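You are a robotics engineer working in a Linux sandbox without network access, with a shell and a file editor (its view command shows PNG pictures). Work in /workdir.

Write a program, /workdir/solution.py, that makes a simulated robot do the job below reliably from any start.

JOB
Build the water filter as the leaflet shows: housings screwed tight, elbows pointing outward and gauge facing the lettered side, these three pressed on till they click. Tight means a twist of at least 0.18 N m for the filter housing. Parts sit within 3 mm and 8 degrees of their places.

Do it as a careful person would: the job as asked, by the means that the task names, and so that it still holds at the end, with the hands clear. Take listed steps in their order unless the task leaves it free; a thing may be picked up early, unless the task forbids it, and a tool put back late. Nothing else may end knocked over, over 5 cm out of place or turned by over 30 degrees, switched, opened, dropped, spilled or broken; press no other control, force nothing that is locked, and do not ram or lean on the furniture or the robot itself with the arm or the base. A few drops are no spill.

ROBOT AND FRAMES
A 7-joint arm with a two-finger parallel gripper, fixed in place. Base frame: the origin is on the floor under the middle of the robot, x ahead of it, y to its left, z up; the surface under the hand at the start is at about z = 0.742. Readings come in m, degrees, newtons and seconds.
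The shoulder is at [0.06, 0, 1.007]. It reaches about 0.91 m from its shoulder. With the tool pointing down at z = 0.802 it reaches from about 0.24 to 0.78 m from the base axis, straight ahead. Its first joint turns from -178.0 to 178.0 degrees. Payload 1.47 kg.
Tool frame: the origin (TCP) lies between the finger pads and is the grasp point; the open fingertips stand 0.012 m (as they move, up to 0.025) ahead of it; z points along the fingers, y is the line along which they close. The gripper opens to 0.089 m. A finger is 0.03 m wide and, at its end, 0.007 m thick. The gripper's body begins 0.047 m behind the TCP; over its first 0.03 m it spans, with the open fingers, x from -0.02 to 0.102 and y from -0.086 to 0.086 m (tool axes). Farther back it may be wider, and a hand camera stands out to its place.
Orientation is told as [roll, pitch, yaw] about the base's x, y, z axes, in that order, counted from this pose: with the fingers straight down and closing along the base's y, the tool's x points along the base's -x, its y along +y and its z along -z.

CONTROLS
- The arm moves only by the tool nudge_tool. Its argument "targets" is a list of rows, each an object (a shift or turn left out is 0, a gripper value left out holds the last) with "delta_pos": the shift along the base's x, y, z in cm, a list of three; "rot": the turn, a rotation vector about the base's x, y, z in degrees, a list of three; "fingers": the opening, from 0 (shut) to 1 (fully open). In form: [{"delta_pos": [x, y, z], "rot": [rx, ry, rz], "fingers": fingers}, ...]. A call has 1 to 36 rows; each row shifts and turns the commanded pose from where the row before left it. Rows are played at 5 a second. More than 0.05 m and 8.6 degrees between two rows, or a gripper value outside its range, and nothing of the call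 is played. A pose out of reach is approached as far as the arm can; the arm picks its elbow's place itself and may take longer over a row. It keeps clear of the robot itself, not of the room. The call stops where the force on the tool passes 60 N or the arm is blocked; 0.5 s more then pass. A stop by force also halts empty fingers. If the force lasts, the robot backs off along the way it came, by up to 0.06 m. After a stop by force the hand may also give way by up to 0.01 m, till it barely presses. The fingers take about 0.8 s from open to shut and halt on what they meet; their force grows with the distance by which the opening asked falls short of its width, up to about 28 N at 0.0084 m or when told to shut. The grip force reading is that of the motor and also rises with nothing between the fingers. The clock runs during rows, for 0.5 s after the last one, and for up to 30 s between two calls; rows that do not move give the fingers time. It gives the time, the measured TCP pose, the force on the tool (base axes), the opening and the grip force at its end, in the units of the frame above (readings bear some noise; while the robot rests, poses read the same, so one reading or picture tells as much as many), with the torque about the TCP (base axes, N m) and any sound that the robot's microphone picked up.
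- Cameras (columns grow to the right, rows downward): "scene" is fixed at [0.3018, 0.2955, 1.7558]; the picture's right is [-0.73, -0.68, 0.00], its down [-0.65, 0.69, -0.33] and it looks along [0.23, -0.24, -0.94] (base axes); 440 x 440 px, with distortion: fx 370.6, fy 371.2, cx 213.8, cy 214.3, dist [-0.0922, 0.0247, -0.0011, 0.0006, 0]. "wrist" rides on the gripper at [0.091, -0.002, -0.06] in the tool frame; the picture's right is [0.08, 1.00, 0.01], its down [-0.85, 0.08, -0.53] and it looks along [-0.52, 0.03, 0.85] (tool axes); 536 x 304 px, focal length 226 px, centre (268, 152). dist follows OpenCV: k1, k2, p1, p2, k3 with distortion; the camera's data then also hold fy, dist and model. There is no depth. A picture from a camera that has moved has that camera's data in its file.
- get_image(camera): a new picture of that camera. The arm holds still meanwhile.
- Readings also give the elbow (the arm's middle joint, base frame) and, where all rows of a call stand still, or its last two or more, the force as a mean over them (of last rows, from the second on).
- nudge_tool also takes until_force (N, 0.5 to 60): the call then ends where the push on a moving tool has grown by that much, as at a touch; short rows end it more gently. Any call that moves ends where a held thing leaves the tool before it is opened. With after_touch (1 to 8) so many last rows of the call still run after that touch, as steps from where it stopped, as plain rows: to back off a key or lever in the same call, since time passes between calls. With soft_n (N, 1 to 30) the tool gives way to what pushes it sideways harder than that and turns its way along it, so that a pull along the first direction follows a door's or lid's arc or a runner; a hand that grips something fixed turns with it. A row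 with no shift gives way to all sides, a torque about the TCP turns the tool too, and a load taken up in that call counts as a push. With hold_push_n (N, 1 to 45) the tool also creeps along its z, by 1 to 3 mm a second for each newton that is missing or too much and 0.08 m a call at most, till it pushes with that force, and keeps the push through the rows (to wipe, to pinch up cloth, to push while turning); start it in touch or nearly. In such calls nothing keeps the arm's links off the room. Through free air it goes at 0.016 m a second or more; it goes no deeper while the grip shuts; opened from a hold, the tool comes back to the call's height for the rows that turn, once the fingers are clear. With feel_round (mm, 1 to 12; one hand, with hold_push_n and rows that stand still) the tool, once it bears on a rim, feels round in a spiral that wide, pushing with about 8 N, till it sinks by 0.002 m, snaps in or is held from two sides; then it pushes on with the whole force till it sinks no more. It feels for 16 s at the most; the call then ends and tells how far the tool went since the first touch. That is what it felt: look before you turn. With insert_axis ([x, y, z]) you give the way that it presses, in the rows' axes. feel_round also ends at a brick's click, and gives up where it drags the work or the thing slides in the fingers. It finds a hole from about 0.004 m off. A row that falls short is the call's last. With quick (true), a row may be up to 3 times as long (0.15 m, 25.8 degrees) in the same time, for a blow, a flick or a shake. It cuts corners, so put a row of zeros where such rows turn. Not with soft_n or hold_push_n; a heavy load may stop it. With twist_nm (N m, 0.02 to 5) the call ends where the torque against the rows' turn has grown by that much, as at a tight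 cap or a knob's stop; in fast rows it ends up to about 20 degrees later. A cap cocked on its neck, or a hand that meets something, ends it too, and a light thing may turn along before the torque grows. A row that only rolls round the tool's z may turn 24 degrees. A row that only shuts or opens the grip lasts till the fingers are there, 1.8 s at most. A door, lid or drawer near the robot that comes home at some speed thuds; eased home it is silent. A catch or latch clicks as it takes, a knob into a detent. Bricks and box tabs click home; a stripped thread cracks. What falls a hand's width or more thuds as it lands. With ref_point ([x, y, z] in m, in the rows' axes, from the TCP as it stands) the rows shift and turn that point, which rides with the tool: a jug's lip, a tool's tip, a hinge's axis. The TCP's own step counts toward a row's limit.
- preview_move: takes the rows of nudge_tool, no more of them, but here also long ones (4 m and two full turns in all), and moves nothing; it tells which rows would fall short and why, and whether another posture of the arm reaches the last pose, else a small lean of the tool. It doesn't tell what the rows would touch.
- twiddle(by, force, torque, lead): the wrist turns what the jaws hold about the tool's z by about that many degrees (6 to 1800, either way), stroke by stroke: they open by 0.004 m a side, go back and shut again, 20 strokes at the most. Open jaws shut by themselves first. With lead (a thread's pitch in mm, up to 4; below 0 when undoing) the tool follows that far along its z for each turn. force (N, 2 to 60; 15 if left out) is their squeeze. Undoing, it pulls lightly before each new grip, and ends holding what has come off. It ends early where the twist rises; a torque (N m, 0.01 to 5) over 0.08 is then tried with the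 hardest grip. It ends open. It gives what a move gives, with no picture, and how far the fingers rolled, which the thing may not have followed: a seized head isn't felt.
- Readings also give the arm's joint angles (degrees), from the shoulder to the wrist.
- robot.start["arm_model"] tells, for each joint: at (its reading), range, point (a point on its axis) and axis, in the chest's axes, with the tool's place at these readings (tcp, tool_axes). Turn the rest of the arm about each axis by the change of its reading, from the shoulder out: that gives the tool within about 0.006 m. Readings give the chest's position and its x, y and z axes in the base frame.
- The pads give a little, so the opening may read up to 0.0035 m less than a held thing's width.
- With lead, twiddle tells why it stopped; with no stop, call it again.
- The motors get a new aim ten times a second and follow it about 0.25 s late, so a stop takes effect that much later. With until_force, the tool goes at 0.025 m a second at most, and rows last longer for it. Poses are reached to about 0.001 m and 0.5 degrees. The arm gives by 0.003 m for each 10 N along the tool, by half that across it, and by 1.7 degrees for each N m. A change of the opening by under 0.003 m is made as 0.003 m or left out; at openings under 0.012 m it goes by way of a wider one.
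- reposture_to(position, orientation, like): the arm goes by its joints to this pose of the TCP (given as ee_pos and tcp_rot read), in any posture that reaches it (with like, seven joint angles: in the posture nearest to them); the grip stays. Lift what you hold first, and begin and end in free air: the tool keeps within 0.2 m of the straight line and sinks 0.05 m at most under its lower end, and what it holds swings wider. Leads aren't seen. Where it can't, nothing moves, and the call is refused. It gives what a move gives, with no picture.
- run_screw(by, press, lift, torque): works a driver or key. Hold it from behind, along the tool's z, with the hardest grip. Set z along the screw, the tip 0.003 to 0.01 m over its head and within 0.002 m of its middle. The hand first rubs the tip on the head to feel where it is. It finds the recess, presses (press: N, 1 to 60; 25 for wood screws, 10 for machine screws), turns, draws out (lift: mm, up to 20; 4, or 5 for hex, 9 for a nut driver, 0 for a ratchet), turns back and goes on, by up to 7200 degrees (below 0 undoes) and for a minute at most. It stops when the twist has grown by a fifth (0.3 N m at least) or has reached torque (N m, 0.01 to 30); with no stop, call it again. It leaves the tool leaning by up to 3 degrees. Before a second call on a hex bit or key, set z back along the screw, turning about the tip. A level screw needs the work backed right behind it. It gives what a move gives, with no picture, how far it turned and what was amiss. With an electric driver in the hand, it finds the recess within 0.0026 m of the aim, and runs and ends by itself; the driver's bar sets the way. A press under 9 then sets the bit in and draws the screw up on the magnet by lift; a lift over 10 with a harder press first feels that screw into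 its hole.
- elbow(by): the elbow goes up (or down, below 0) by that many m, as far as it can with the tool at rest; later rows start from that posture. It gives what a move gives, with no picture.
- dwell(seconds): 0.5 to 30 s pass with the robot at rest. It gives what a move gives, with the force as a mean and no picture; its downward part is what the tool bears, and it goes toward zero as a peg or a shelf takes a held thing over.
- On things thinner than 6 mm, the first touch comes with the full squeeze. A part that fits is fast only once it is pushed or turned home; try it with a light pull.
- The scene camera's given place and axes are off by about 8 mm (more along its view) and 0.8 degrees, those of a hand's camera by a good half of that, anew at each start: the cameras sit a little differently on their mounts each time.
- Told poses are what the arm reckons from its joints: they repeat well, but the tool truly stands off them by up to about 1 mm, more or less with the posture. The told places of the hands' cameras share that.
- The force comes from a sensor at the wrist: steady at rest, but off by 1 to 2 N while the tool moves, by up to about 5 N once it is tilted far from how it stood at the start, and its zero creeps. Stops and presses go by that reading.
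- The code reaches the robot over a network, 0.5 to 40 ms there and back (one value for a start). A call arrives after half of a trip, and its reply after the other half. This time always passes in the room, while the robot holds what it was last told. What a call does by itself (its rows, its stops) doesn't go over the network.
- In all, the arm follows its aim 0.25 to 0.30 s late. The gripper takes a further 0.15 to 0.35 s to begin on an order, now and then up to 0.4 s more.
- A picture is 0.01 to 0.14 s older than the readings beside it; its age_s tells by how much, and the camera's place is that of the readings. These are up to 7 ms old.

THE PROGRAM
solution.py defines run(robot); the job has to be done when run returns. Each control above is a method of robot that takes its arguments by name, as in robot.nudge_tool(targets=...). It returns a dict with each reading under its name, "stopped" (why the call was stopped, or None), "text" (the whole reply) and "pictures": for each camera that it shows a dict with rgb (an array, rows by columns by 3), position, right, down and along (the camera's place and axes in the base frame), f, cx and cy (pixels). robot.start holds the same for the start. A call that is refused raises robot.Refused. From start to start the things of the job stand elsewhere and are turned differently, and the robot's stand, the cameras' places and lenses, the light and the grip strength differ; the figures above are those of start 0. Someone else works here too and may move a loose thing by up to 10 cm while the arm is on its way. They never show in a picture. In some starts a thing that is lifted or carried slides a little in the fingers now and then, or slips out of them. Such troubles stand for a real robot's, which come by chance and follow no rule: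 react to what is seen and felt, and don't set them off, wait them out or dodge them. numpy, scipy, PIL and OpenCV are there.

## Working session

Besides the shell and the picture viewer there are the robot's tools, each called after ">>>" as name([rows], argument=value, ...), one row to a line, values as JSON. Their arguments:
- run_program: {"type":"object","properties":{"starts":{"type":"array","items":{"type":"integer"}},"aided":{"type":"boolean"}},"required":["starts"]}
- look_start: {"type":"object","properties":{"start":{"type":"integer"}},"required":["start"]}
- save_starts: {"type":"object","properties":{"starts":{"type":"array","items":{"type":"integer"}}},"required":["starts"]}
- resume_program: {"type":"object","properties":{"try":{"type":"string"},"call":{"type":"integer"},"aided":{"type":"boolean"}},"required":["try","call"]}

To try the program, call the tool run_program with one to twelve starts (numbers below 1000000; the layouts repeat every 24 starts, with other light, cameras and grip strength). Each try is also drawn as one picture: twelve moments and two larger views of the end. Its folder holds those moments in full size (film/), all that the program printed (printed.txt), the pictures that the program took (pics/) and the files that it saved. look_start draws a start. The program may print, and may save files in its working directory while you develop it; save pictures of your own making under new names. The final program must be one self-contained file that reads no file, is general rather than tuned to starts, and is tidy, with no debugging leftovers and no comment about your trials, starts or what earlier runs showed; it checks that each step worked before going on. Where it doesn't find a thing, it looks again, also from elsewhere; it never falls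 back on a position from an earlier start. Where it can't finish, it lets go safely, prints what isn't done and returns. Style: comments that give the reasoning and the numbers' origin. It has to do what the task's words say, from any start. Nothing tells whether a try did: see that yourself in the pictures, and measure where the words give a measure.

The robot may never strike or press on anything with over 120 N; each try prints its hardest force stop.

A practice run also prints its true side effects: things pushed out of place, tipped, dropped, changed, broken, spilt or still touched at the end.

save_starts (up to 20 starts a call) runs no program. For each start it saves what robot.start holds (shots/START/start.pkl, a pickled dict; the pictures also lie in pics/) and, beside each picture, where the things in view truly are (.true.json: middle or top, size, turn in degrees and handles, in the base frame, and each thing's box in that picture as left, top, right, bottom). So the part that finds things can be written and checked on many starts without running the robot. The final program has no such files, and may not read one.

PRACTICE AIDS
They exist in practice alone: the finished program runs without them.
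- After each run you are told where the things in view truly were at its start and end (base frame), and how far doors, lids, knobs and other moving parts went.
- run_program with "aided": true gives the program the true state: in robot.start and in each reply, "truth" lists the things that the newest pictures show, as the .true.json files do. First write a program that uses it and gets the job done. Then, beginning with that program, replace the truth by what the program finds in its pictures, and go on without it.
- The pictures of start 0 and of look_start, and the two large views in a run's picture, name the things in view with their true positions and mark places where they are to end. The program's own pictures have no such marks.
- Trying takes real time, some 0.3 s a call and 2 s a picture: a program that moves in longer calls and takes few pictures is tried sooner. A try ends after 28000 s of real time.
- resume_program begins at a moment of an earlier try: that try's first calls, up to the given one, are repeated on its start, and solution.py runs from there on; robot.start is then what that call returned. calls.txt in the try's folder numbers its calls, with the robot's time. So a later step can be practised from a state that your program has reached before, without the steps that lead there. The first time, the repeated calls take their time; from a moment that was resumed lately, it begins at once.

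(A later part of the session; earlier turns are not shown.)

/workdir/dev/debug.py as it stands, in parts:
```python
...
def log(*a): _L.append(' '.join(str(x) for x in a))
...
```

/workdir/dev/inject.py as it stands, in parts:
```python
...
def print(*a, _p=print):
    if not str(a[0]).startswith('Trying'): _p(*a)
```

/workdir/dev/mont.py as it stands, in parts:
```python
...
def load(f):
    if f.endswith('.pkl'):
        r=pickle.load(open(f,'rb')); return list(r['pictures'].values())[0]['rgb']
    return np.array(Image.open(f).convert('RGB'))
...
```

>>> run_program(starts=[21,23,15,22,13,14,18], aided=true)

```text
start 21: the program ran to its end; ended at 1176 s after 639 calls; force stops 0; side effects: none; picture: runs/030_start21/film.png
truly, at the start (base frame, m): filter head middle [0.459, 0.021, 0.768], turned -88.0 degrees; seat washer middle [0.435, 0.404, 0.749], turned -65.0 degrees; end cap middle [0.51, 0.393, 0.751], turned 135.0 degrees; sediment cartridge middle [0.602, 0.379, 0.789], turned -106.0 degrees; seat washer middle [0.393, 0.327, 0.749], turned 23.0 degrees; end cap middle [0.475, 0.326, 0.751], turned -150.0 degrees; carbon cartridge middle [0.579, 0.217, 0.789], turned 103.0 degrees; seat washer middle [0.424, 0.253, 0.749], turned -89.0 degrees; end cap middle [0.487, 0.273, 0.751], turned 160.0 degrees; softener cartridge middle [0.557, 0.31, 0.789], turned 72.0 degrees; inlet elbow middle [0.398, -0.212, 0.76], turned -175.0 degrees; outlet elbow middle [0.378, -0.313, 0.76], turned -120.0 degrees; filter housing middle [0.529, -0.18, 0.808], turned -100.0 degrees; pressure gauge middle [0.463, -0.256, 0.772], turned 12.0 degrees; filter housing middle [0.532, -0.254, 0.808], turned 176.0 degrees; filter housing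 middle [0.525, -0.327, 0.808], turned 92.0 degrees
truly, at the end (base frame, m): filter head middle [0.459, 0.021, 0.768], turned -88.0 degrees; sediment cartridge middle [0.473, 0.103, 0.823], turned -113.0 degrees; carbon cartridge middle [0.476, 0.022, 0.823], turned 85.0 degrees; softener cartridge middle [0.479, -0.059, 0.823], turned 15.0 degrees; inlet elbow middle [0.417, 0.142, 0.787], turned -88.0 degrees; outlet elbow middle [0.425, -0.102, 0.787], turned -90.0 degrees; filter housing middle [0.473, 0.103, 0.834], turned -173.0 degrees; pressure gauge middle [0.42, -0.02, 0.799], turned -88.0 degrees; filter housing middle [0.475, 0.022, 0.834], turned 114.0 degrees; filter housing middle [0.478, -0.059, 0.834], turned -110.0 degrees; parts tray middle [0.488, -0.264, 0.747], turned -89.0 degrees
The filter is built.

start 23: the program ran to its end; ended at 833 s after 438 calls; force stops 0; side effects: filter housing is still touched; picture: runs/030_start23/film.png
truly, at the start (base frame, m): filter head middle [0.636, -0.003, 0.758], turned -97.0 degrees; seat washer middle [0.461, 0.371, 0.739], turned 132.0 degrees; end cap middle [0.544, 0.399, 0.741], turned -149.0 degrees; sediment cartridge middle [0.645, 0.385, 0.779], turned 111.0 degrees; seat washer middle [0.483, 0.319, 0.739], turned 178.0 degrees; end cap middle [0.565, 0.297, 0.741], turned -43.0 degrees; carbon cartridge middle [0.631, 0.334, 0.779], turned 98.0 degrees; seat washer middle [0.471, 0.219, 0.739], turned -7.0 degrees; end cap middle [0.565, 0.251, 0.741], turned -62.0 degrees; softener cartridge middle [0.643, 0.216, 0.779], turned -30.0 degrees; inlet elbow middle [0.539, -0.453, 0.751], turned 124.0 degrees; outlet elbow middle [0.518, -0.28, 0.751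], turned -144.0 degrees; filter housing middle [0.682, -0.263, 0.799], turned 130.0 degrees; pressure gauge middle [0.576, -0.364, 0.763], turned -108.0 degrees; filter housing middle [0.704, -0.344, 0.799], turned -133.0 degrees; filter housing middle [0.707, -0.434, 0.799], turned -58.0 degrees
truly, at the end (base frame, m): filter head middle [0.636, -0.003, 0.758], turned -97.0 degrees; sediment cartridge middle [0.665, 0.077, 0.815], turned 73.0 degrees; carbon cartridge middle [0.654, -0.005, 0.815], turned 21.0 degrees; end cap middle [0.644, -0.087, 0.859], turned -149.0 degrees; softener cartridge middle [0.643, -0.087, 0.815], turned -56.0 degrees; inlet elbow middle [0.539, -0.453, 0.751], turned 124.0 degrees; outlet elbow middle [0.518, -0.28, 0.751], turned -144.0 degrees; filter housing middle [0.664, 0.077, 0.826], turned 43.0 degrees; pressure gauge middle [0.576, -0.364, 0.763], turned -108.0 degrees; filter housing middle [0.654, -0.005, 0.826], turned 119.0 degrees; filter housing middle [0.664, -0.393, 0.847], turned -123.0 degrees; parts tray middle [0.638, -0.345, 0.737], turned -84.0 degrees; water filter leaflet middle [0.933, -0.214, 0.863], turned -90.0 degrees
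Trying again: a pose is out of reach.
Trying again: a pose is out of reach.
Trying again: a pose is out of reach.
Trying again: a pose is out of reach.
Trying again: a pose is out of reach.
Trying again: a pose is out of reach.
Trying again: a pose is out of reach.
Trying again: a pose is out of reach.
Not done: a pose is out of reach. Still to mount: filter housing, inlet elbow, outlet elbow, pressure gauge.
Not done: the hand could not be taken clear.

start 15: the program ran to its end; ended at 1164 s after 613 calls; force stops 0; side effects: none; picture: runs/030_start15/film.png
truly, at the start (base frame, m): filter head middle [0.599, 0.113, 0.78], turned -87.0 degrees; seat washer middle [0.406, 0.529, 0.758], turned 179.0 degrees; end cap middle [0.484, 0.527, 0.761], turned -3.0 degrees; sediment cartridge middle [0.582, 0.425, 0.804], turned 21.0 degrees; seat washer middle [0.395, 0.419, 0.758], turned 157.0 degrees; end cap middle [0.49, 0.419, 0.761], turned 31.0 degrees; carbon cartridge middle [0.595, 0.501, 0.804], turned 39.0 degrees; seat washer middle [0.414, 0.339, 0.758], turned -21.0 degrees; end cap middle [0.53, 0.346, 0.761], turned 51.0 degrees; softener cartridge middle [0.595, 0.375, 0.804], turned -88.0 degrees; inlet elbow middle [0.479, -0.29, 0.772], turned 135.0 degrees; outlet elbow middle [0.452, -0.121, 0.772], turned -120.0 degrees; filter housing middle [0.622, -0.117, 0.826], turned -178.0 degrees; pressure gauge middle [0.506, -0.215, 0.785], turned 8.0 degrees; filter housing middle [0.632, -0.213, 0.826], turned 102.0 degrees; filter housing middle [0.639, -0.31, 0.826], turned 130.0 degrees
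truly, at the end (base frame, m): filter head middle [0.599, 0.112, 0.78], turned -88.0 degrees; sediment cartridge middle [0.615, 0.205, 0.843], turned -14.0 degrees; carbon cartridge middle [0.619, 0.113, 0.843], turned -8.0 degrees; softener cartridge middle [0.623, 0.022, 0.843], turned 177.0 degrees; inlet elbow middle [0.55, 0.249, 0.802], turned -87.0 degrees; outlet elbow middle [0.562, -0.028, 0.802], turned -87.0 degrees; filter housing middle [0.614, 0.205, 0.856], turned 144.0 degrees; pressure gauge middle [0.556, 0.064, 0.815], turned -88.0 degrees; filter housing middle [0.618, 0.113, 0.856], turned 55.0 degrees; filter housing middle [0.622, 0.021, 0.856], turned 1.0 degrees; parts tray middle [0.576, -0.209, 0.757], turned -90.0 degrees
Trying again: a pose is out of reach.
The filter is built.

start 22: the program ran to its end; ended at 1350 s after 700 calls; force stops 0; side effects: none; picture: runs/030_start22/film.png
truly, at the start (base frame, m): filter head middle [0.625, 0.039, 0.776], turned -83.0 degrees; seat washer middle [0.403, 0.429, 0.754], turned -133.0 degrees; end cap middle [0.478, 0.443, 0.756], turned -63.0 degrees; sediment cartridge middle [0.582, 0.474, 0.799], turned 158.0 degrees; seat washer middle [0.441, 0.334, 0.754], turned 69.0 degrees; end cap middle [0.495, 0.351, 0.756], turned 22.0 degrees; carbon cartridge middle [0.591, 0.375, 0.799], turned -14.0 degrees; seat washer middle [0.423, 0.237, 0.754], turned 166.0 degrees; end cap middle [0.535, 0.266, 0.756], turned 153.0 degrees; softener cartridge middle [0.602, 0.29, 0.799], turned -170.0 degrees; inlet elbow middle [0.517, -0.218, 0.767], turned 26.0 degrees; outlet elbow middle [0.524, -0.363, 0.767], turned 49.0 degrees; filter housing middle [0.687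, -0.162, 0.82], turned 121.0 degrees; pressure gauge middle [0.57, -0.289, 0.78], turned -98.0 degrees; filter housing middle [0.676, -0.279, 0.82], turned -70.0 degrees; filter housing middle [0.683, -0.377, 0.82], turned -129.0 degrees
truly, at the end (base frame, m): filter head middle [0.625, 0.039, 0.776], turned -83.0 degrees; end cap middle [0.633, 0.132, 0.886], turned -147.0 degrees; sediment cartridge middle [0.633, 0.131, 0.838], turned 126.0 degrees; end cap middle [0.644, 0.041, 0.886], turned -11.0 degrees; carbon cartridge middle [0.644, 0.041, 0.838], turned -57.0 degrees; end cap middle [0.655, -0.049, 0.886], turned 139.0 degrees; softener cartridge middle [0.654, -0.049, 0.838], turned 119.0 degrees; inlet elbow middle [0.567, 0.17, 0.797], turned -83.0 degrees; outlet elbow middle [0.598, -0.102, 0.797], turned -85.0 degrees; filter housing middle [0.633, 0.131, 0.85], turned 7.0 degrees; pressure gauge middle [0.586, -0.011, 0.81], turned -84.0 degrees; filter housing middle [0.643, 0.041, 0.85], turned -177.0 degrees; filter housing middle [0.654, -0.049, 0.85], turned -162.0 degrees; parts tray middle [0.621, -0.274, 0.752], turned -87.0 degrees
Trying again: the inlet elbow has slid in the fingers.
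Trying again: the inlet elbow has slid in the fingers.
The filter is built.

start 13: the program ran to its end; ended at 1407 s after 754 calls; force stops 0; side effects: none; picture: runs/030_start13/film.png
truly, at the start (base frame, m): filter head middle [0.6, -0.093, 0.775], turned -90.0 degrees; seat washer middle [0.523, 0.331, 0.755], turned 9.0 degrees; end cap middle [0.625, 0.3, 0.757], turned -92.0 degrees; sediment cartridge middle [0.677, 0.146, 0.796], turned -13.0 degrees; seat washer middle [0.509, 0.235, 0.755], turned 121.0 degrees; end cap middle [0.59, 0.239, 0.757], turned 48.0 degrees; carbon cartridge middle [0.705, 0.256, 0.796], turned 127.0 degrees; seat washer middle [0.496, 0.14, 0.755], turned -137.0 degrees; end cap middle [0.6, 0.161, 0.757], turned 179.0 degrees; softener cartridge middle [0.702, 0.197, 0.796], turned -93.0 degrees; inlet elbow middle [0.421, -0.485, 0.767], turned 108.0 degrees; outlet elbow middle [0.442, -0.326, 0.767], turned 56.0 degrees; filter housing middle [0.59, -0.311, 0.816], turned 67.0 degrees; pressure gauge middle [0.499, -0.412, 0.779], turned 118.0 degrees; filter housing middle [0.588, -0.407, 0.816], turned -164.0 degrees; filter housing middle [0.598, -0.479, 0.816], turned -10.0 degrees
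truly, at the end (base frame, m): filter head middle [0.597, -0.093, 0.775], turned -90.0 degrees; end cap middle [0.615, -0.009, 0.877], turned -129.0 degrees; sediment cartridge middle [0.616, -0.009, 0.832], turned -19.0 degrees; end cap middle [0.615, -0.092, 0.877], turned -16.0 degrees; carbon cartridge middle [0.615, -0.093, 0.832], turned 110.0 degrees; end cap middle [0.615, -0.176, 0.877], turned 103.0 degrees; softener cartridge middle [0.615, -0.177, 0.832], turned -139.0 degrees; inlet elbow middle [0.558, 0.034, 0.794], turned -85.0 degrees; outlet elbow middle [0.558, -0.219, 0.794], turned -92.0 degrees; filter housing middle [0.615, -0.009, 0.843], turned 57.0 degrees; pressure gauge middle [0.556, -0.134, 0.806], turned -91.0 degrees; filter housing middle [0.615, -0.093, 0.843], turned -123.0 degrees; filter housing middle [0.614, -0.177, 0.843], turned 29.0 degrees; parts tray middle [0.645, 0.196, 0.754], turned -94.0 degrees
Trying again: the fingers met something at the seat washer.
Trying again: the filter head is no longer where it was.
Trying again: the pressure gauge does not go onto its seat.
The filter is built.

start 14: the program ran to its end; ended at 1305 s after 686 calls; force stops 0; side effects: none; picture: runs/030_start14/film.png
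truly, at the start (base frame, m): filter head middle [0.552, -0.077, 0.772], turned -74.0 degrees; seat washer middle [0.439, 0.321, 0.752], turned 142.0 degrees; end cap middle [0.503, 0.326, 0.754], turned -111.0 degrees; sediment cartridge middle [0.613, 0.219, 0.793], turned 116.0 degrees; seat washer middle [0.416, 0.233, 0.752], turned 86.0 degrees; end cap middle [0.498, 0.242, 0.754], turned -168.0 degrees; carbon cartridge middle [0.622, 0.311, 0.793], turned -28.0 degrees; seat washer middle [0.413, 0.141, 0.752], turned 140.0 degrees; end cap middle [0.494, 0.141, 0.754], turned 24.0 degrees; softener cartridge middle [0.609, 0.165, 0.793], turned 33.0 degrees; inlet elbow middle [0.443, -0.323, 0.764], turned -168.0 degrees; outlet elbow middle [0.446, -0.455, 0.764], turned -9.0 degrees; filter housing middle [0.583, -0.283, 0.813], turned -40.0 degrees; pressure gauge middle [0.526, -0.377, 0.776], turned -132.0 degrees; filter housing middle [0.621, -0.36, 0.813], turned -119.0 degrees; filter housing middle [0.656, -0.434, 0.813], turned -113.0 degrees
truly, at the end (base frame, m): filter head middle [0.551, -0.077, 0.772], turned -74.0 degrees; sediment cartridge middle [0.545, 0.008, 0.829], turned 114.0 degrees; carbon cartridge middle [0.569, -0.073, 0.829], turned -61.0 degrees; softener cartridge middle [0.592, -0.153, 0.829], turned -28.0 degrees; inlet elbow middle [0.479, 0.033, 0.791], turned -73.0 degrees; outlet elbow middle [0.549, -0.21, 0.791], turned -75.0 degrees; filter housing middle [0.545, 0.008, 0.84], turned -19.0 degrees; pressure gauge middle [0.524, -0.129, 0.803], turned -73.0 degrees; filter housing middle [0.568, -0.072, 0.84], turned -97.0 degrees; filter housing middle [0.592, -0.153, 0.84], turned -85.0 degrees; parts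 tray middle [0.55, 0.232, 0.75], turned -90.0 degrees
Trying again: the filter housing has slid in the fingers.
Trying again: the filter housing has slid in the fingers.
The filter is built.

start 18: the program ran to its end; ended at 1250 s after 667 calls; force stops 0; side effects: none; picture: runs/030_start18/film.png
truly, at the start (base frame, m): filter head middle [0.527, -0.03, 0.778], turned -93.0 degrees; seat washer middle [0.447, 0.366, 0.758], turned -41.0 degrees; end cap middle [0.545, 0.367, 0.76], turned -46.0 degrees; sediment cartridge middle [0.58, 0.282, 0.8], turned -160.0 degrees; seat washer middle [0.438, 0.294, 0.758], turned 0.0 degrees; end cap middle [0.514, 0.304, 0.76], turned -177.0 degrees; carbon cartridge middle [0.626, 0.353, 0.8], turned 20.0 degrees; seat washer middle [0.433, 0.216, 0.758], turned 98.0 degrees; end cap middle [0.516, 0.204, 0.76], turned 135.0 degrees; softener cartridge middle [0.571, 0.19, 0.8], turned 48.0 degrees; inlet elbow middle [0.385, -0.264, 0.77], turned -127.0 degrees; outlet elbow middle [0.346, -0.382, 0.77], turned -70.0 degrees; filter housing middle [0.526, -0.285, 0.821], turned 170.0 degrees; pressure gauge middle [0.435, -0.345, 0.783], turned -101.0 degrees; filter housing middle [0.489, -0.353, 0.821], turned -31.0 degrees; filter housing middle [0.513, -0.446, 0.821], turned -34.0 degrees
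truly, at the end (base frame, m): filter head middle [0.528, -0.03, 0.778], turned -93.0 degrees; sediment cartridge middle [0.55, 0.055, 0.837], turned 168.0 degrees; carbon cartridge middle [0.546, -0.031, 0.837], turned -33.0 degrees; softener cartridge middle [0.542, -0.117, 0.837], turned -2.0 degrees; inlet elbow middle [0.493, 0.101, 0.798], turned -93.0 degrees; outlet elbow middle [0.482, -0.158, 0.798], turned -95.0 degrees; filter housing middle [0.549, 0.055, 0.849], turned 86.0 degrees; pressure gauge middle [0.484, -0.071, 0.811], turned -92.0 degrees; filter housing middle [0.546, -0.031, 0.849], turned -105.0 degrees; filter housing middle [0.542, -0.117, 0.849], turned 162.0 degrees; parts tray middle [0.541, 0.286, 0.756], turned -100.0 degrees
Looking again: the pictures of the filter head do not agree.
Trying again: the seat washer is no longer where it was.
The filter is built.
```

```bash
cd /workdir; dev/sm 030; for s in 23 15; do grep -n -m2 -B7 "WAY" runs/030_start$s/log.txt | cut -c1-620; echo; done
```

```text
030_start13 head 0.81 v82 loose 0.85 v116 load 0.66 v114 seat 0.64 v115 | tries 11111111111011174 | parks 2 press 3 | tight 0.58 0.54 0.44 | heard snsnsn | calls 754 p 140 cpu 91 el (1.1692, 181) q3 71.0
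      !! take v33 call 115 score 1.00 the fingers met something at the seat washer
      !! track_head v91 call 457 score 0.55 the filter head is no longer where it was
      !! put_on v124 call 681 score 0.94 the pressure gauge does not go onto its seat
030_start14 head 0.68 v82 loose 0.81 v123 load 0.65 v74 seat 0.63 v122 | tries 11111111111121111 | parks 3 press 3 | tight 0.38 0.40 0.33 | heard snsnsn | calls 686 p 127 cpu 84 el (1.188, 152) q3 66.4
      !! check_load v83 call 430 score 1.00 the filter housing has slid in the fingers
      !! check_load v96 call 474 score 0.78 the filter housing has slid in the fingers
030_start15 head 0.81 v66 loose 0.73 v40 load 0.65 v33 seat 0.69 v98 | tries 1111111111101111 | parks 1 press 3 | tight 0.56 0.55 0.79 | heard snsnsn | calls 613 p 103 cpu 79 el (1.1319, 200) q3 146.0
      !! line_up v73 call 392 score 0.91 a pose is out of reach
030_start18 head 0.85 v89 loose 0.73 v108 load 0.58 v109 seat 0.63 v111 | tries 111111111111111 | parks 0 press 3 | tight 0.81 0.37 0.49 | heard snsnsn | calls 667 p 116 cpu 78 el (1.161, 187) q3 105.4
      !! measure_head v8 call 26 score 0.70 the pictures of the filter head do not agree
      !! track_loose v31 call 93 score 0.19 the seat washer is no longer where it was
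030_start21 head 0.84 v39 loose 0.79 v36 load 0.58 v84 seat 0.64 v92 | tries 111111111111111 | parks 1 press 2 | tight 0.37 0.34 0.36 | heard snsnsn | calls 639 p 97 cpu 54 el (1.168, 143) q3 55.8
030_start22 head 0.82 v78 loose 0.67 v111 load 0.69 v45 seat 0.59 v116 | tries 11111111111111111 | parks 4 press 3 | tight 0.49 0.49 0.35 | heard snsnsn | calls 700 p 121 cpu 96 el (1.155, 631) q3 136.1
      TRUE SLIDE call 523 nudge_tool [-4.6 -0.6 0.7] tilt 1 yaw -103.0
      !! check_load v87 call 526 score 0.93 the inlet elbow has slid in the fingers
      TRUE SLIDE call 562 nudge_tool [-3.3 0.4 0.2] tilt 1 yaw -83.0
      !! check_load v98 call 564 score 0.93 the inlet elbow has slid in the fingers
030_start23 head 0.91 v67 loose 0.88 v40 load 0.81 v59 seat 0.89 v70 | tries 11111111111 | parks 12 press 0 | tight 0.33 0.51 | heard  | calls 438 p 76 cpu 90 el (1.0609, 416) q3 136.1
      !! park v75 call 416 score 0.92 a pose is out of reach
      !! park v75 call 418 score 0.92 a pose is out of reach
      !! park v75 call 420 score 0.92 a pose is out of reach
      !! park v75 call 422 score 0.92 a pose is out of reach
      !! park v75 call 424 score 0.92 a pose is out of reach
      !! park v75 call 426 score 0.92 a pose is out of reach
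      !! park v75 call 428 score 0.92 a pose is out of reach
      !! park v75 call 430 score 0.92 a pose is out of reach
      !! park v75 call 432 score 0.92 a pose is out of reach
      !! park v75 call 434 score 0.92 a pose is out of reach
      !! park v75 call 436 score 0.92 a pose is out of reach
      !! park v75 call 438 score 0.92 a pose is out of reach
603-   grip heading 130 tilt -28 w 35.7 tips [ -0.   0. 124.]
604-    # 412 t776.1 nud 3  [0.7002, -0.4243, 0.9047] [0.3, -28.0, -50.5] F [-0.26, -0.98, 0.21] T [0.12, -0.03, 0.05] w 0.05 0.1 q3,7 7.7 -148.7  Q [-37, 47, 8, 69, -22, 39, -149] E [0.26, -0.14, 1.17]
605-    # 413 t778.4 nud 9 {'until_force': 3.5} [0.6998, -0.4246, 0.879] [-0.3, -28.0, -50.2] F [-0.5, -0.9, 0.4] T [0.14, -0.05, 0.07] w 0.05 0.0 q3,7 6.8 -147.5  Q [-36, 48, 7, 70, -23, 36, -148] E [0.27, -0.15, 1.16]
606-    # 414 t780.2 nud 3  [0.6998, -0.4246, 0.8794] [-0.3, -28.0, -50.2] F [-0.29, -1.05, 0.38] T [0.13, 0.03, 0.03] w 0.036 28.0 q3,7 6.8 -147.5  Q [-36, 48, 7, 70, -23, 36, -148] E [0.27, -0.15, 1.16]
607-   load v75 filter housing 0.92 slid [ 0.3 -0.   0.1]  ERR [-0.4  0.2  0.5  0. ] tilt 0/0.3
608-  park filter housing (call 415)
609-    # 416 t785.0 nud 34  [0.6777, -0.3899, 0.9032] [0.1, -28.0, -110.3] F [-0.9, -1.0, -1.3] T [0.1, -0.11, 0.03] w 0.036 27.6 q3,7 -17.6 -94.4 ['out of reach, approached as far as the arm can: row 10 (row 10: the arm is stretched; short by 0.002 m and 4.0 degrees)'] Q [-20, 70, -18, 24, -11, 84, -94] E [0.33, -0.11, 1.06]
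610:   WAY a pose is out of reach [[700.0, -425.0, 880.0, 130, 152, -163, 593], [700.0, -425.0, 915.0, 130, 152, -163, 597], [700.0, -425.0, 915.0, 130, 152, -163, 597], [697.0, -420.0, 915.0, 122, 152, -155, 599], [695.0, -416.0, 915.0, 114, 152, -147, 602], [692.0, -411.0, 915.0, 106, 152, -139, 608], [689.0, -406.0, 915.0, 98, 152, -131, 616], [687.0, -402.0, 915.0, 90, 152, -122, 625], [684.0, -397.0, 915.0, 82, 152, -114, 636], [682.0, -393.0, 905.0, 74, 152, -106, 646], [679.0, -388.0, 905.0, 66, 152, -98, 658], [676.0, -383.0, 905.0, 58, 152, -90, 671], [674.0, -379.0, 905.0, 50, 152, -81, 684], [671.0, -3
611-  !! park v75 call 416 score 0.92 a pose is out of reach
612-  recover filter housing (call 416)
613-  withdraw filter housing (call 416)
614-    # 417 t786.3 nud 4  [0.6783, -0.3898, 0.9042] [0.2, -28.0, -110.2] F [-0.73, -0.66, -0.93] T [0.11, -0.12, 0.04] w 0.036 27.7 q3,7 -17.6 -94.5  Q [-20, 70, -18, 24, -11, 84, -94] E [0.33, -0.11, 1.06]
615-  park filter housing (call 417)
616-    # 418 t789.4 nud 27  [0.6776, -0.3889, 0.9058] [0.3, -28.0, -110.7] F [-0.4, -0.7, -0.8] T [0.12, -0.06, 0.0] w 0.036 28.0 q3,7 -17.8 -94.2 ['out of reach, approached as far as the arm can: row 3 (row 3: the arm is stretched; short by 0.004 m and 7.0 degrees)'] Q [-20, 70, -18, 24, -11, 85, -94] E [0.33, -0.11, 1.06]
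617:   WAY a pose is out of reach [[678.0, -390.0, 903.0, 70, 152, -102, 649], [678.0, -390.0, 905.0, 70, 152, -102, 649], [678.0, -390.0, 905.0, 70, 152, -102, 649], [675.0, -385.0, 905.0, 62, 152, -94, 662], [673.0, -381.0, 905.0, 54, 152, -86, 675], [670.0, -376.0, 905.0, 46, 152, -78, 687], [668.0, -372.0, 905.0, 38, 152, -70, 699], [665.0, -367.0, 905.0, 31, 152, -62, 710], [663.0, -363.0, 905.0, 23, 152, -54, 720], [661.0, -358.0, 905.0, 15, 152, -46, 728], [658.0, -354.0, 905.0, 7, 152, -38, 735], [656.0, -349.0, 905.0, -1, 152, -30, 740], [653.0, -345.0, 905.0, -8, 152, -22, 742], [651.0, -340.0, 905.0, -

573-    # 388 t735.1 nud 3  [0.6385, -0.3102, 0.9347] [0.2, 0.1, -99.4] F [0.11, 0.41, -0.29] T [-0.04, 0.0, -0.01] w 0.053 0.0 q3,7 -3.3 -110.0  Q [-26, 40, -3, 65, 2, 74, -110] E [0.26, -0.1, 1.2]
574-    # 389 t737.5 nud 9 {'until_force': 3.5} [0.6392, -0.3104, 0.9081] [-0.2, -0.1, -99.4] F [0.3, 0.3, -0.4] T [-0.01, 0.02, -0.01] w 0.053 0.1 q3,7 -3.3 -109.8  Q [-26, 41, -3, 68, 2, 71, -110] E [0.27, -0.1, 1.19]
575-    # 390 t739.8 nud 3  [0.6392, -0.3105, 0.9082] [-0.2, -0.1, -99.4] F [0.13, 0.42, -0.41] T [-0.01, 0.0, -0.01] w 0.0402 27.7 q3,7 -3.3 -109.8  Q [-26, 41, -3, 68, 2, 71, -110] E [0.27, -0.11, 1.19]
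576-   load v73 filter housing 0.91 slid [-0.1 -0.3  0. ]  ERR [-0.4 -0.7  1.1  0. ] tilt 0/0.2
577-  put_on filter housing (call 391)
578-  line_up filter housing (call 391)
579-    # 392 t741.8 nud 22  [0.6382, -0.31, 1.0513] [0.0, -0.2, -99.5] F [0.2, 0.5, -1.3] T [-0.05, 0.0, 0.0] w 0.0402 28.1 q3,7 -2.4 -109.2 ['out of reach, approached as far as the arm can: row 5 (row 5: the arm is stretched; short by 0.027 m and 0.0 degrees)'] Q [-28, 54, -2, 22, 2, 104, -109] E [0.3, -0.13, 1.14]
580:   WAY a pose is out of reach [[639.0, -311.0, 909.0, 81, 180, -109, 600], [639.0, -311.0, 1079.0, 81, 180, -109, 663], [639.0, -311.0, 1079.0, 81, 180, -109, 663], [638.0, -287.0, 1079.0, 75, 180, -102, 652], [637.0, -263.0, 1079.0, 70, 180, -94, 642], [635.0, -240.0, 1079.0, 64, 180, -87, 633], [634.0, -216.0, 1079.0, 58, 180, -79, 625], [633.0, -192.0, 1079.0, 53, 180, -71, 617], [632.0, -168.0, 1079.0, 47, 180, -64, 610], [631.0, -145.0, 1079.0, 42, 180, -56, 604], [630.0, -121.0, 1079.0, 36, 180, -48, 598], [629.0, -97.0, 1079.0, 31, 180, -41, 594], [627.0, -74.0, 1079.0, 25, 180, -33, 590], [626.0, -50.
```

```bash
cd /workdir; tail -48 runs/029_start21/calls.txt | awk '{printf "%s %s %s | ", $1,$2,substr($4,1,3)}'; echo; echo; python - <<'E'
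import re
for s in (22,):
    L=[l.split() for l in open(f'/workdir/runs/029_start{s}/calls.txt') if l[0].isdigit()]
    t=''.join({'nudge_tool':'n','get_image':'I','elbow':'e','reposture_to':'R'}[l[3]] for l in L)
    for m in re.finditer(r'(n{1,2}I){8}',t): print(s,m.start()+1,t[max(0,m.start()-25):m.start()], [(l[0],l[1]) for l in L[m.start()-16:m.start()]])
E
cat dev/mkresume.py
```

```text
691 1310.1 nud | 692 1310.2 get | 693 1316.4 nud | 694 1318.6 nud | 695 1318.7 get | 696 1320.1 nud | 697 1324.4 nud | 698 1326.4 nud | 699 1328.0 nud | 700 1330.0 nud | 701 1332.0 nud | 702 1332.0 get | 703 1334.0 nud | 704 1335.2 nud | 705 1337.9 nud | 706 1338.8 nud | 707 1340.4 nud | 708 1342.0 nud | 709 1343.5 nud | 710 1345.1 nud | 711 1346.7 nud | 712 1348.8 nud | 713 1350.2 nud | 714 1352.0 nud | 715 1359.8 nud | 716 1360.8 nud | 717 1362.2 nud | 718 1363.2 nud | 719 1364.5 nud | 720 1365.5 nud | 721 1366.9 nud | 722 1367.8 nud | 723 1369.2 nud | 724 1370.2 nud | 725 1371.5 nud | 726 1372.5 nud | 727 1373.9 nud | 728 1374.8 nud | 729 1376.2 nud | 730 1377.2 nud | 731 1378.5 nud | 732 1379.5 nud | 733 1380.9 nud | 734 1381.9 nud | 735 1383.2 nud | 736 1384.2 nud | 737 1385.6 nud | 738 1386.5 nud | 

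22 4 nnn []
22 27 nnnnInInInnInInInInInInnn [('11', '24.3'), ('12', '29.1'), ('13', '29.1'), ('14', '32.7'), ('15', '32.7'), ('16', '37.9'), ('17', '37.9'), ('18', '41.4'), ('19', '41.4'), ('20', '47.0'), ('21', '47.0'), ('22', '49.2'), ('23', '49.2'), ('24', '51.2'), ('25', '55.4'), ('26', '57.6')]
22 422 nnnnnInnenInnnInnnnnnnnnn [('406', '773.5'), ('407', '773.5'), ('408', '774.7'), ('409', '777.1'), ('410', '778.8'), ('411', '778.8'), ('412', '780.5'), ('413', '781.9'), ('414', '787.6'), ('415', '788.8'), ('416', '793.6'), ('417', '795.1'), ('418', '796.7'), ('419', '798.9'), ('420', '802.4'), ('421', '804.4')]
22 626 nnnnnnnnnnnnnnInnnInnnnnR [('610', '1156.2'), ('611', '1157.5'), ('612', '1159.3'), ('613', '1163.2'), ('614', '1164.3'), ('615', '1164.3'), ('616', '1165.6'), ('617', '1169.5'), ('618', '1171.3'), ('619', '1171.3'), ('620', '1172.8'), ('621', '1174.1'), ('622', '1176.9'), ('623', '1180.7'), ('624', '1186.0'), ('625', '1187.6')]
# mkresume.py RUN VIEW [nsteps] : appends to solution.py a start-up from the state at that view; prints the call to resume at
from util import *
import base64
V=load_run(sys.argv[1]); v=V[int(sys.argv[2])]; n=int(sys.argv[3]) if len(sys.argv)>3 else 15
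L=open(f'/workdir/runs/{sys.argv[1]}/log.txt').read().split('\n')
done=sum(l.startswith('> mount_part') and int(l.split()[-1][:-1])<v['n'] for l in L)-1
S={k:v[k] for k in ('mount','head','size','trays','parts','lost','held','grip')}
open('/workdir/solution.py','a').write(f'''

import base64
_R = pickle.loads(base64.b64decode({base64.b64encode(pickle.dumps(S))!r}))
def _survey(self):
    self.mount = _R['mount']; b = self.bench = Bench(_R['head'], _R['size']); b.trays = _R['trays']
    K = {{k.name: k for k in [WASHER, CAP, HOUSING, GAUGE, INLET, OUTLET, *CARTRIDGES.values()]}}
    b.parts = [Part(K[n], P, s, lost=l) for (n, P, s), l in zip(_R['parts'], _R['lost'])]
    st = _leaflet(CARTRIDGES.values())[{done}]; kind, seat = st.kind, st.seat; log('resumed')
    if _R['held'] is not None: self.held, self.grip = b.parts[_R['held']], Grip(*_R['grip']); self.origin = self.held.pose; self.withdraw()
    for p in b.parts:
        if p.kind is kind and p.seat is not None and np.allclose(p.seat, seat): self.settle(p); _R['skip'] = 1
    return CARTRIDGES.values()
Builder.survey = _survey; _leaflet = leaflet
def leaflet(c): return _leaflet(c)[{done} + _R.get('skip', 0):{done + n}]
''')
print('call',v['n'])
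```

```bash
cd /workdir && cat > solution.py <<'E'
def run(robot):
    keep = lambda r: [l[:230] for l in r['text'].split('\n') if not l.startswith(('chest', 'contact', 'ft_', 'mean', 'truth', 'grip'))]
    print(*keep(robot.start), sep='\n')
    print(*keep(robot.nudge_tool(targets=[{'delta_pos': [0, 0, 0]}, {}, {}])), sep='\n')
    print(*keep(robot.nudge_tool(targets=[{'delta_pos': [-0.5, 1.5, 0.2], 'rot': [0, 0, 2]}] * 5)), sep='\n')
E
```

```text
(no output)
```

>>> resume_program(try="029_start21", call=715)

```text
start 21: the program ran to its end; ended at 1363 s after 2 calls; force stops 0; side effects: filter housing is still touched; picture: runs/031_start21/film.png
truly, at the start (base frame, m): filter head middle [0.459, 0.021, 0.768], turned -88.0 degrees; seat washer middle [0.435, 0.404, 0.749], turned -65.0 degrees; end cap middle [0.51, 0.393, 0.751], turned 135.0 degrees; sediment cartridge middle [0.602, 0.379, 0.789], turned -106.0 degrees; seat washer middle [0.393, 0.327, 0.749], turned 23.0 degrees; end cap middle [0.475, 0.326, 0.751], turned -150.0 degrees; carbon cartridge middle [0.579, 0.217, 0.789], turned 103.0 degrees; seat washer middle [0.424, 0.253, 0.749], turned -89.0 degrees; end cap middle [0.487, 0.273, 0.751], turned 160.0 degrees; softener cartridge middle [0.557, 0.31, 0.789], turned 72.0 degrees; inlet elbow middle [0.398, -0.212, 0.76], turned -175.0 degrees; outlet elbow middle [0.378, -0.313, 0.76], turned -120.0 degrees; filter housing middle [0.529, -0.18, 0.808], turned -100.0 degrees; pressure gauge middle [0.463, -0.256, 0.772], turned 12.0 degrees; filter housing middle [0.532, -0.254, 0.808], turned 176.0 degrees; filter housing middle [0.525, -0.327, 0.808], turned 92.0 degrees
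truly, at the end (base frame, m): filter head middle [0.448, 0.037, 0.768], turned -90.0 degrees; sediment cartridge middle [0.465, 0.119, 0.823], turned -115.0 degrees; carbon cartridge middle [0.465, 0.037, 0.823], turned 83.0 degrees; end cap middle [0.466, -0.044, 0.867], turned 70.0 degrees; softener cartridge middle [0.465, -0.044, 0.823], turned 14.0 degrees; inlet elbow middle [0.41, 0.159, 0.787], turned -90.0 degrees; filter housing middle [0.465, 0.118, 0.834], turned -174.0 degrees; pressure gauge middle [0.524, -0.2, 0.772], turned 60.0 degrees; filter housing middle [0.465, 0.037, 0.834], turned 112.0 degrees; filter housing middle [0.465, -0.044, 0.834], turned -110.0 degrees; parts tray middle [0.488, -0.264, 0.747], turned -89.0 degrees; water filter leaflet middle [0.825, -0.203, 0.873], turned -96.0 degrees; parts tray middle [0.519, 0.321, 0.747], turned -95.0 degrees
t: 1359.8
ee_pos: [0.5133, -0.1434, 0.8499]
tcp_rot: [0.2, -5.2, 130.9]
joint angles: [18.7, 67.2, -77.6, 83.8, -115.6, -86.2, 168.5]
elbow: [0.336, 0.0391, 1.1099]
joints allow a turn about the tool's z of: [10.0, -360.0]
t: 1361.0
ee_pos: [0.5134, -0.1431, 0.8502]
tcp_rot: [0.2, -5.2, 130.9]
joint angles: [18.7, 67.1, -77.7, 83.9, -115.6, -86.2, 168.4]
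elbow: [0.3359, 0.0401, 1.111]
joints allow a turn about the tool's z of: [10.0, -360.0]
t: 1362.6
ee_pos: [0.4896, -0.071, 0.8609]
tcp_rot: [0.0, -4.2, 140.4]
joint angles: [34.9, 61.3, -80.3, 98.2, -119.1, -81.5, 162.1]
elbow: [0.304, 0.1069, 1.14]
joints allow a turn about the tool's z of: [20.0, -360.0]
```

>>> resume_program(try="029_start22", call=412)

```text
start 22: the program ran to its end; ended at 783 s after 2 calls; force stops 0; side effects: filter housing is still touched; picture: runs/032_start22/film.png
truly, at the start (base frame, m): filter head middle [0.625, 0.039, 0.776], turned -83.0 degrees; seat washer middle [0.403, 0.429, 0.754], turned -133.0 degrees; end cap middle [0.478, 0.443, 0.756], turned -63.0 degrees; sediment cartridge middle [0.582, 0.474, 0.799], turned 158.0 degrees; seat washer middle [0.441, 0.334, 0.754], turned 69.0 degrees; end cap middle [0.495, 0.351, 0.756], turned 22.0 degrees; carbon cartridge middle [0.591, 0.375, 0.799], turned -14.0 degrees; seat washer middle [0.423, 0.237, 0.754], turned 166.0 degrees; end cap middle [0.535, 0.266, 0.756], turned 153.0 degrees; softener cartridge middle [0.602, 0.29, 0.799], turned -170.0 degrees; inlet elbow middle [0.517, -0.218, 0.767], turned 26.0 degrees; outlet elbow middle [0.524, -0.363, 0.767], turned 49.0 degrees; filter housing middle [0.687, -0.162, 0.82], turned 121.0 degrees; pressure gauge middle [0.57, -0.289, 0.78], turned -98.0 degrees; filter housing middle [0.676, -0.279, 0.82], turned -70.0 degrees; filter housing middle [0.683, -0.377, 0.82], turned -129.0 degrees
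truly, at the end (base frame, m): filter head middle [0.625, 0.039, 0.776], turned -83.0 degrees; end cap middle [0.634, 0.132, 0.886], turned -147.0 degrees; sediment cartridge middle [0.634, 0.131, 0.838], turned 126.0 degrees; end cap middle [0.644, 0.041, 0.886], turned -11.0 degrees; carbon cartridge middle [0.644, 0.041, 0.838], turned -57.0 degrees; end cap middle [0.655, -0.049, 0.886], turned 140.0 degrees; softener cartridge middle [0.655, -0.049, 0.838], turned 119.0 degrees; inlet elbow middle [0.517, -0.218, 0.767], turned 26.0 degrees; outlet elbow middle [0.524, -0.363, 0.767], turned 49.0 degrees; filter housing middle [0.633, 0.131, 0.85], turned 4.0 degrees; pressure gauge middle [0.57, -0.289, 0.78], turned -98.0 degrees; filter housing middle [0.644, 0.041, 0.85], turned -175.0 degrees; filter housing middle [0.658, -0.302, 0.969], turned -120.0 degrees; parts tray middle [0.621, -0.274, 0.752], turned -87.0 degrees; water filter leaflet middle [0.932, -0.163, 0.878], turned -93.0 degrees
t: 780.5
ee_pos: [0.6822, -0.3662, 1.0443]
tcp_rot: [-0.3, 24.1, 90.9]
joint angles: [-18.9, 57.3, -19.6, 24.2, -4.4, 87.7, 60.7]
elbow: [0.3129, -0.105, 1.1229]
out of reach, approached as far as the arm can: row 5 (row 5: the arm is stretched; short by 0.03 m and 0.0 degrees)
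joints allow a turn about the tool's z of: [120.0, -240.0]
t: 781.7
ee_pos: [0.6822, -0.3666, 1.0435]
tcp_rot: [-0.2, 24.1, 90.9]
joint angles: [-18.9, 57.3, -19.6, 24.3, -4.4, 87.7, 60.7]
elbow: [0.3131, -0.105, 1.1241]
joints allow a turn about the tool's z of: [120.0, -240.0]
t: 783.4
ee_pos: [0.6569, -0.2914, 1.0539]
tcp_rot: [0.0, 24.2, 100.7]
joint angles: [-5.4, 29.3, -20.3, 70.8, -11.1, 68.4, 60.1]
elbow: [0.2441, -0.0359, 1.2381]
joints allow a turn about the tool's z of: [140.0, -240.0]
```

```bash
cd /workdir; cat > solution.py <<'E'
def run(robot):
    keep = lambda r: [l[:330] for l in r['text'].split('\n') if not l.startswith(('chest', 'contact', 'ft_', 'mean', 'truth', 'grip', 't:'))]
    print(list(robot.start)); print(*keep(robot.start), sep='\n')
    for rows in ([{'delta_pos': [0, 0, 3]}] * 5, [{'rot': [0, 0, 8]}] * 4 + [{'delta_pos': [0, 0, 3]}] * 5, [{'rot': [0, 0, -8]}] * 4 + [{'delta_pos': [0, 0, 3]}] * 5):
        r = robot.preview_move(targets=rows); print('PREVIEW', list(r), r['text'][:500])
E
```

```text
(no output)
```

>>> resume_program(try="029_start21", call=716)

```text
start 21: the program ran to its end; ended at 1361 s after 3 calls; force stops 0; side effects: none; picture: runs/033_start21/film.png
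truly, at the start (base frame, m): filter head middle [0.459, 0.021, 0.768], turned -88.0 degrees; seat washer middle [0.435, 0.404, 0.749], turned -65.0 degrees; end cap middle [0.51, 0.393, 0.751], turned 135.0 degrees; sediment cartridge middle [0.602, 0.379, 0.789], turned -106.0 degrees; seat washer middle [0.393, 0.327, 0.749], turned 23.0 degrees; end cap middle [0.475, 0.326, 0.751], turned -150.0 degrees; carbon cartridge middle [0.579, 0.217, 0.789], turned 103.0 degrees; seat washer middle [0.424, 0.253, 0.749], turned -89.0 degrees; end cap middle [0.487, 0.273, 0.751], turned 160.0 degrees; softener cartridge middle [0.557, 0.31, 0.789], turned 72.0 degrees; inlet elbow middle [0.398, -0.212, 0.76], turned -175.0 degrees; outlet elbow middle [0.378, -0.313, 0.76], turned -120.0 degrees; filter housing middle [0.529, -0.18, 0.808], turned -100.0 degrees; pressure gauge middle [0.463, -0.256, 0.772], turned 12.0 degrees; filter housing middle [0.532, -0.254, 0.808], turned 176.0 degrees; filter housing middle [0.525, -0.327, 0.808], turned 92.0 degrees
truly, at the end (base frame, m): filter head middle [0.459, 0.021, 0.768], turned -88.0 degrees; sediment cartridge middle [0.474, 0.103, 0.823], turned -114.0 degrees; carbon cartridge middle [0.476, 0.022, 0.823], turned 85.0 degrees; softener cartridge middle [0.479, -0.059, 0.823], turned 16.0 degrees; inlet elbow middle [0.417, 0.143, 0.787], turned -88.0 degrees; filter housing middle [0.473, 0.103, 0.834], turned -173.0 degrees; pressure gauge middle [0.524, -0.2, 0.772], turned 60.0 degrees; filter housing middle [0.476, 0.022, 0.834], turned 113.0 degrees; filter housing middle [0.478, -0.059, 0.834], turned -111.0 degrees; parts tray middle [0.488, -0.264, 0.747], turned -89.0 degrees; water filter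 leaflet middle [0.825, -0.203, 0.873], turned -96.0 degrees
['stopped', 'text', 't', 'ee_pos', 'tcp_rot', 'contact_force', 'ft_torque', 'gripper_width', 'grip_force', 'joint angles', 'elbow', 'out of reach, approached as far as the arm can', "joints allow a turn about the tool's z of", 'chest position', 'chest axes', 'pictures', 'arm_model']
ee_pos: [0.5167, -0.1587, 0.85]
tcp_rot: [-0.2, -5.0, 119.0]
joint angles: [17.2, 76.6, -88.0, 83.2, -103.8, -94.6, 175.2]
elbow: [0.348, 0.0341, 1.0729]
out of reach, approached as far as the arm can: row 2 (row 2: joint 6, 7 at its end (1 is at the shoulder); short by 0.005 m and 4.0 degrees)
joints allow a turn about the tool's z of: [0.0, -360.0]
PREVIEW ['stopped', 'text', 'would fall short', 'pictures'] would fall short: row 1, 2, 3, 4, 5 (row 1: joint 6, 7 at its end (1 is at the shoulder); short by 0.011 m and 0.0 degrees; another posture of the arm reaches the last pose)
PREVIEW ['stopped', 'text', 'every row is in reach', 'pictures'] every row is in reach
PREVIEW ['stopped', 'text', 'would fall short', 'pictures'] would fall short: row 1, 2, 3, 4, 5, 6, 7, 8, 9 (row 1: joint 6, 7 at its end (1 is at the shoulder); short by 0.001 m and 8.0 degrees; another posture of the arm reaches the last pose)
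```

```bash
cd /workdir; grep -c "out of reach, appr" runs/02[1-8]_*/log.txt runs/030*/log.txt | grep -v ":0"; grep -h "out of reach, appr" runs/02[1-8]_*/log.txt | cut -c1-330 | head; echo; cat runs/02[2-8]_*/log.txt runs/030*/log.txt | grep -o "\[['\"][a-z][^]]*\]" | sed -E 's/[-0-9.]+/N/g' | cut -c1-110 | sort | uniq -c | sort -rn | head -20; python - <<'E'
import glob,re,numpy as np
for f in sorted(glob.glob('/workdir/runs/030*/log.txt')):
    Q=np.array([eval(m) for m in re.findall(r' Q (\[.*?\])',open(f).read())]); print(f[-15:-8],Q.min(0),Q.max(0))
import pickle
p=glob.glob('/workdir/shots/*/start.pkl')[0]; print([j['range'] for j in pickle.load(open(p,'rb'))['arm_model']['joints']] if isinstance(pickle.load(open(p,'rb'))['arm_model'],dict) and 'joints' in pickle.load(open(p,'rb'))['arm_model'] else str(pickle.load(open(p,'rb'))['arm_model'])[:1500])
E
cat dev/fk.py
```

```text
runs/021_start7/log.txt:34
runs/021_start8/log.txt:44
runs/022_start24/log.txt:3
runs/022_start25/log.txt:4
runs/022_start26/log.txt:4
runs/022_start27/log.txt:21
runs/022_start28/log.txt:4
runs/022_start29/log.txt:2
runs/022_start30/log.txt:3
runs/022_start31/log.txt:6
runs/022_start32/log.txt:8
runs/022_start33/log.txt:4
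runs/022_start34/log.txt:4
runs/022_start35/log.txt:7
runs/023_start24/log.txt:1
runs/025_start8/log.txt:1
runs/027_start31/log.txt:5
runs/028_start48/log.txt:1
runs/028_start49/log.txt:1
runs/028_start50/log.txt:6
runs/028_start51/log.txt:1
runs/028_start52/log.txt:2
runs/028_start53/log.txt:10
runs/028_start54/log.txt:3
runs/028_start55/log.txt:4
runs/028_start56/log.txt:4
runs/028_start57/log.txt:4
runs/028_start58/log.txt:6
runs/028_start59/log.txt:6
runs/030_start13/log.txt:5
runs/030_start14/log.txt:6
runs/030_start15/log.txt:4
runs/030_start18/log.txt:3
runs/030_start22/log.txt:4
runs/030_start23/log.txt:12
    # 65 t153.1 elb 0 {'by': 0.3} [0.4393, 0.3667, 0.8216] [0.0, 0.0, -159.8] F [-0.1, 0.2, 0.3] T [-0.04, -0.01, -0.01] w 0.0496 0.1 q3,7 15.0 29.4 ['out of reach, approached as far as the arm can: row 1']
    # 139 t312.4 elb 0 {'by': 0.3} [0.603, 0.3265, 0.8778] [0.1, 0.0, 111.0] F [0.2, 0.1, 0.6] T [-0.01, 0.03, 0.0] w 0.0 21.2 q3,7 29.2 111.2 ['out of reach, approached as far as the arm can: row 1']
    # 143 t319.0 elb 0 {'by': 0.3} [0.6043, 0.3265, 0.9297] [-0.3, 0.2, -149.3] F [0.0, 0.2, 0.2] T [-0.01, 0.01, -0.01] w 0.0 21.3 q3,7 24.7 8.4 ['out of reach, approached as far as the arm can: row 1']
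    # 147 t325.4 elb 0 {'by': 0.3} [0.6045, 0.3258, 0.8744] [0.2, -0.1, -49.2] F [-0.2, 0.4, 0.5] T [-0.04, -0.03, 0.0] w 0.0 21.3 q3,7 17.3 -93.1 ['out of reach, approached as far as the arm can: row 1']
    # 238 t582.9 elb 0 {'by': 0.3} [0.6086, 0.3013, 0.8691] [-0.2, 0.1, -51.5] F [0.0, -0.2, 0.9] T [0.03, 0.0, 0.0] w 0.0 23.6 q3,7 19.8 -92.1 ['out of reach, approached as far as the arm can: row 1']
    # 271 t675.5 elb 0 {'by': 0.3} [0.608, 0.3009, 0.8679] [-0.2, 0.0, -51.1] F [0.0, -0.3, 0.5] T [0.04, 0.01, -0.01] w 0.0 22.9 q3,7 19.0 -92.7 ['out of reach, approached as far as the arm can: row 1']
    # 304 t767.1 elb 0 {'by': 0.3} [0.6084, 0.3016, 0.8691] [-0.1, 0.1, -51.2] F [0.2, -0.5, 0.9] T [0.07, 0.03, 0.0] w 0.0 22.8 q3,7 19.6 -92.4 ['out of reach, approached as far as the arm can: row 1']
    # 337 t858.1 elb 0 {'by': 0.3} [0.6086, 0.301, 0.8688] [-0.1, 0.1, -51.1] F [0.2, -0.1, 0.6] T [0.01, 0.02, 0.0] w 0.0 21.2 q3,7 18.8 -92.8 ['out of reach, approached as far as the arm can: row 1']
    # 363 t915.4 elb 0 {'by': 0.3} [0.6096, 0.3031, 0.9349] [0.1, -0.1, 109.2] F [0.2, -0.2, 0.9] T [0.03, 0.03, -0.01] w 0.0 21.4 q3,7 24.3 107.6 ['out of reach, approached as far as the arm can: row 1']
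    # 367 t922.0 elb 0 {'by': 0.3} [0.5863, 0.2904, 0.8695] [0.1, 15.2, -151.2] F [0.6, -0.4, 1.0] T [0.04, 0.12, 0.01] w 0.0 21.5 q3,7 33.1 15.9 ['out of reach, approached as far as the arm can: row 1']

    278 ["stopped in row N: the force on the tool changed by as much as was asked; the commanded pose now lies on the 
    145 ['out of reach, approached as far as the arm can: row N']
     92 ['stopped in row N: the torque grew by the amount asked; the commanded pose is now the measured one']
     91 ['heard: snap']
     13 ['out of reach, approached as far as the arm can: row N (row N: the arm is stretched; short by N m and N degre
      8 ['stopped in row N: the held thing left the tool; the commanded pose is now the measured one']
      1 ['out of reach, approached as far as the arm can: row N (row N: joint N at its end (N is at the shoulder); sho
      1 ['heard: snap', "stopped in row N: the force on the tool changed by as much as was asked; the commanded pose n
start13 [ -68  -38  -40   70  -31    1 -175] [ 56  47  71 148  29  87 166]
start14 [ -66  -45  -59   65  -27  -16 -165] [ 80  43  66 164  60  82 176]
start15 [ -55  -44 -146   22  -53   18 -175] [139  56  70 152  61 104 156]
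start18 [ -37  -59 -105   63  -53   13 -174] [ 68  49  65 157  41  79 174]
start21 [ -49  -63  -56   69  -33   15 -158] [ 87  47  55 161  23  89 173]
start22 [-128  -38  -52   65  -39    4 -161] [ 46  56 136 148  32  87 175]
start23 [-129  -50  -28   23  -47   20 -149] [ 31  70 136 141  40  95 146]
{'at': [75.37, -51.17, -52.71, 127.25, -38.33, 89.66, -143.99], 'range': [[-175.0, 175.0], [-116.0, 118.0], [-175.0, 175.0], [-3.0, 181.0], [-175.0, 175.0], [-95.0, 178.0], [-175.0, 175.0]], 'point': [[0.06, 0.0, 0.0], [0.06, 0.0, 0.0], [0.0024, -0.2208, 0.1837], [0.0478, -0.2121, 0.2085], [0.3531, -0.0491, 0.268], [0.3531, -0.0491, 0.268], [0.4147, -0.0043, 0.1711]], 'axis': [[0.0, 0.0, 1.0], [-0.9676, 0.2525, 0.0], [-0.1967, -0.7537, 0.6271], [-0.4602, 0.6357, 0.6198], [0.8082, 0.5889, -0.0039], [-0.5889, 0.8082, -0.0005], [0.002, 0.0008, -1.0]], 'slides': [False, False, False, False, False, False, False], 'tcp': [0.415, -0.0041, 0.0213], 'tool_axes': [[-1.0, -0.0012, -0.002], [-0.0012, 1.0, 0.0008], [0.002, 0.0008, -1.0]]}
import sys; sys.path.insert(0,'/workdir/dev')
from util import *
M=pickle.load(open('/workdir/shots/0/start.pkl','rb'))['arm_model']
def fk(q):
    T=pose((0,0,1.007)); P=[]
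    for a,p,d in zip(M['axis'],M['point'],np.subtract(q,M['at'])):
        P.append(apply(T,p)); T=T@pose(p,spin(unit(np.array(a))*d))@pose(-np.array(p))
    return T@pose(M['tcp'],np.array(M['tool_axes']).T),np.array(P)
def ik(G,q3,q7=None):
    f=lambda q:np.r_[(fk(q)[0]-G)[:3,3]*1e3,turn_between(G,fk(q)[0]),(q[2]-q3)*.1,0 if q7 is None else (q[6]-q7)*.1]
    r=min((least_squares(f,[bearing(G[:3,3])-q3,20,q3,110,q5,q6,q7 or 0],bounds=np.array(M['range']).T) for q5,q6 in ((0,-40),(0,60),(60,-50),(-60,-50))),key=lambda r:r.cost); return r.x,r.cost
if __name__=='__main__':
    G=pose([0.5077,-0.3174,0.8314],turn('xyz',[1.6,82.8,147.0])@hand_axes(180)); q,c=ik(G,55.3,-62.1); print(q,c,fk(q)[1][[3,4,6]].round(3).tolist())
    for r in (.5,.6,.7):
        for t in (45,55,62):
            q,c=ik(pose((r,0,.775),hand_axes(0,t)),0); print(r,t,q.round(),round(c,2),fk(q)[1][[3,4]].round(3).tolist())
```

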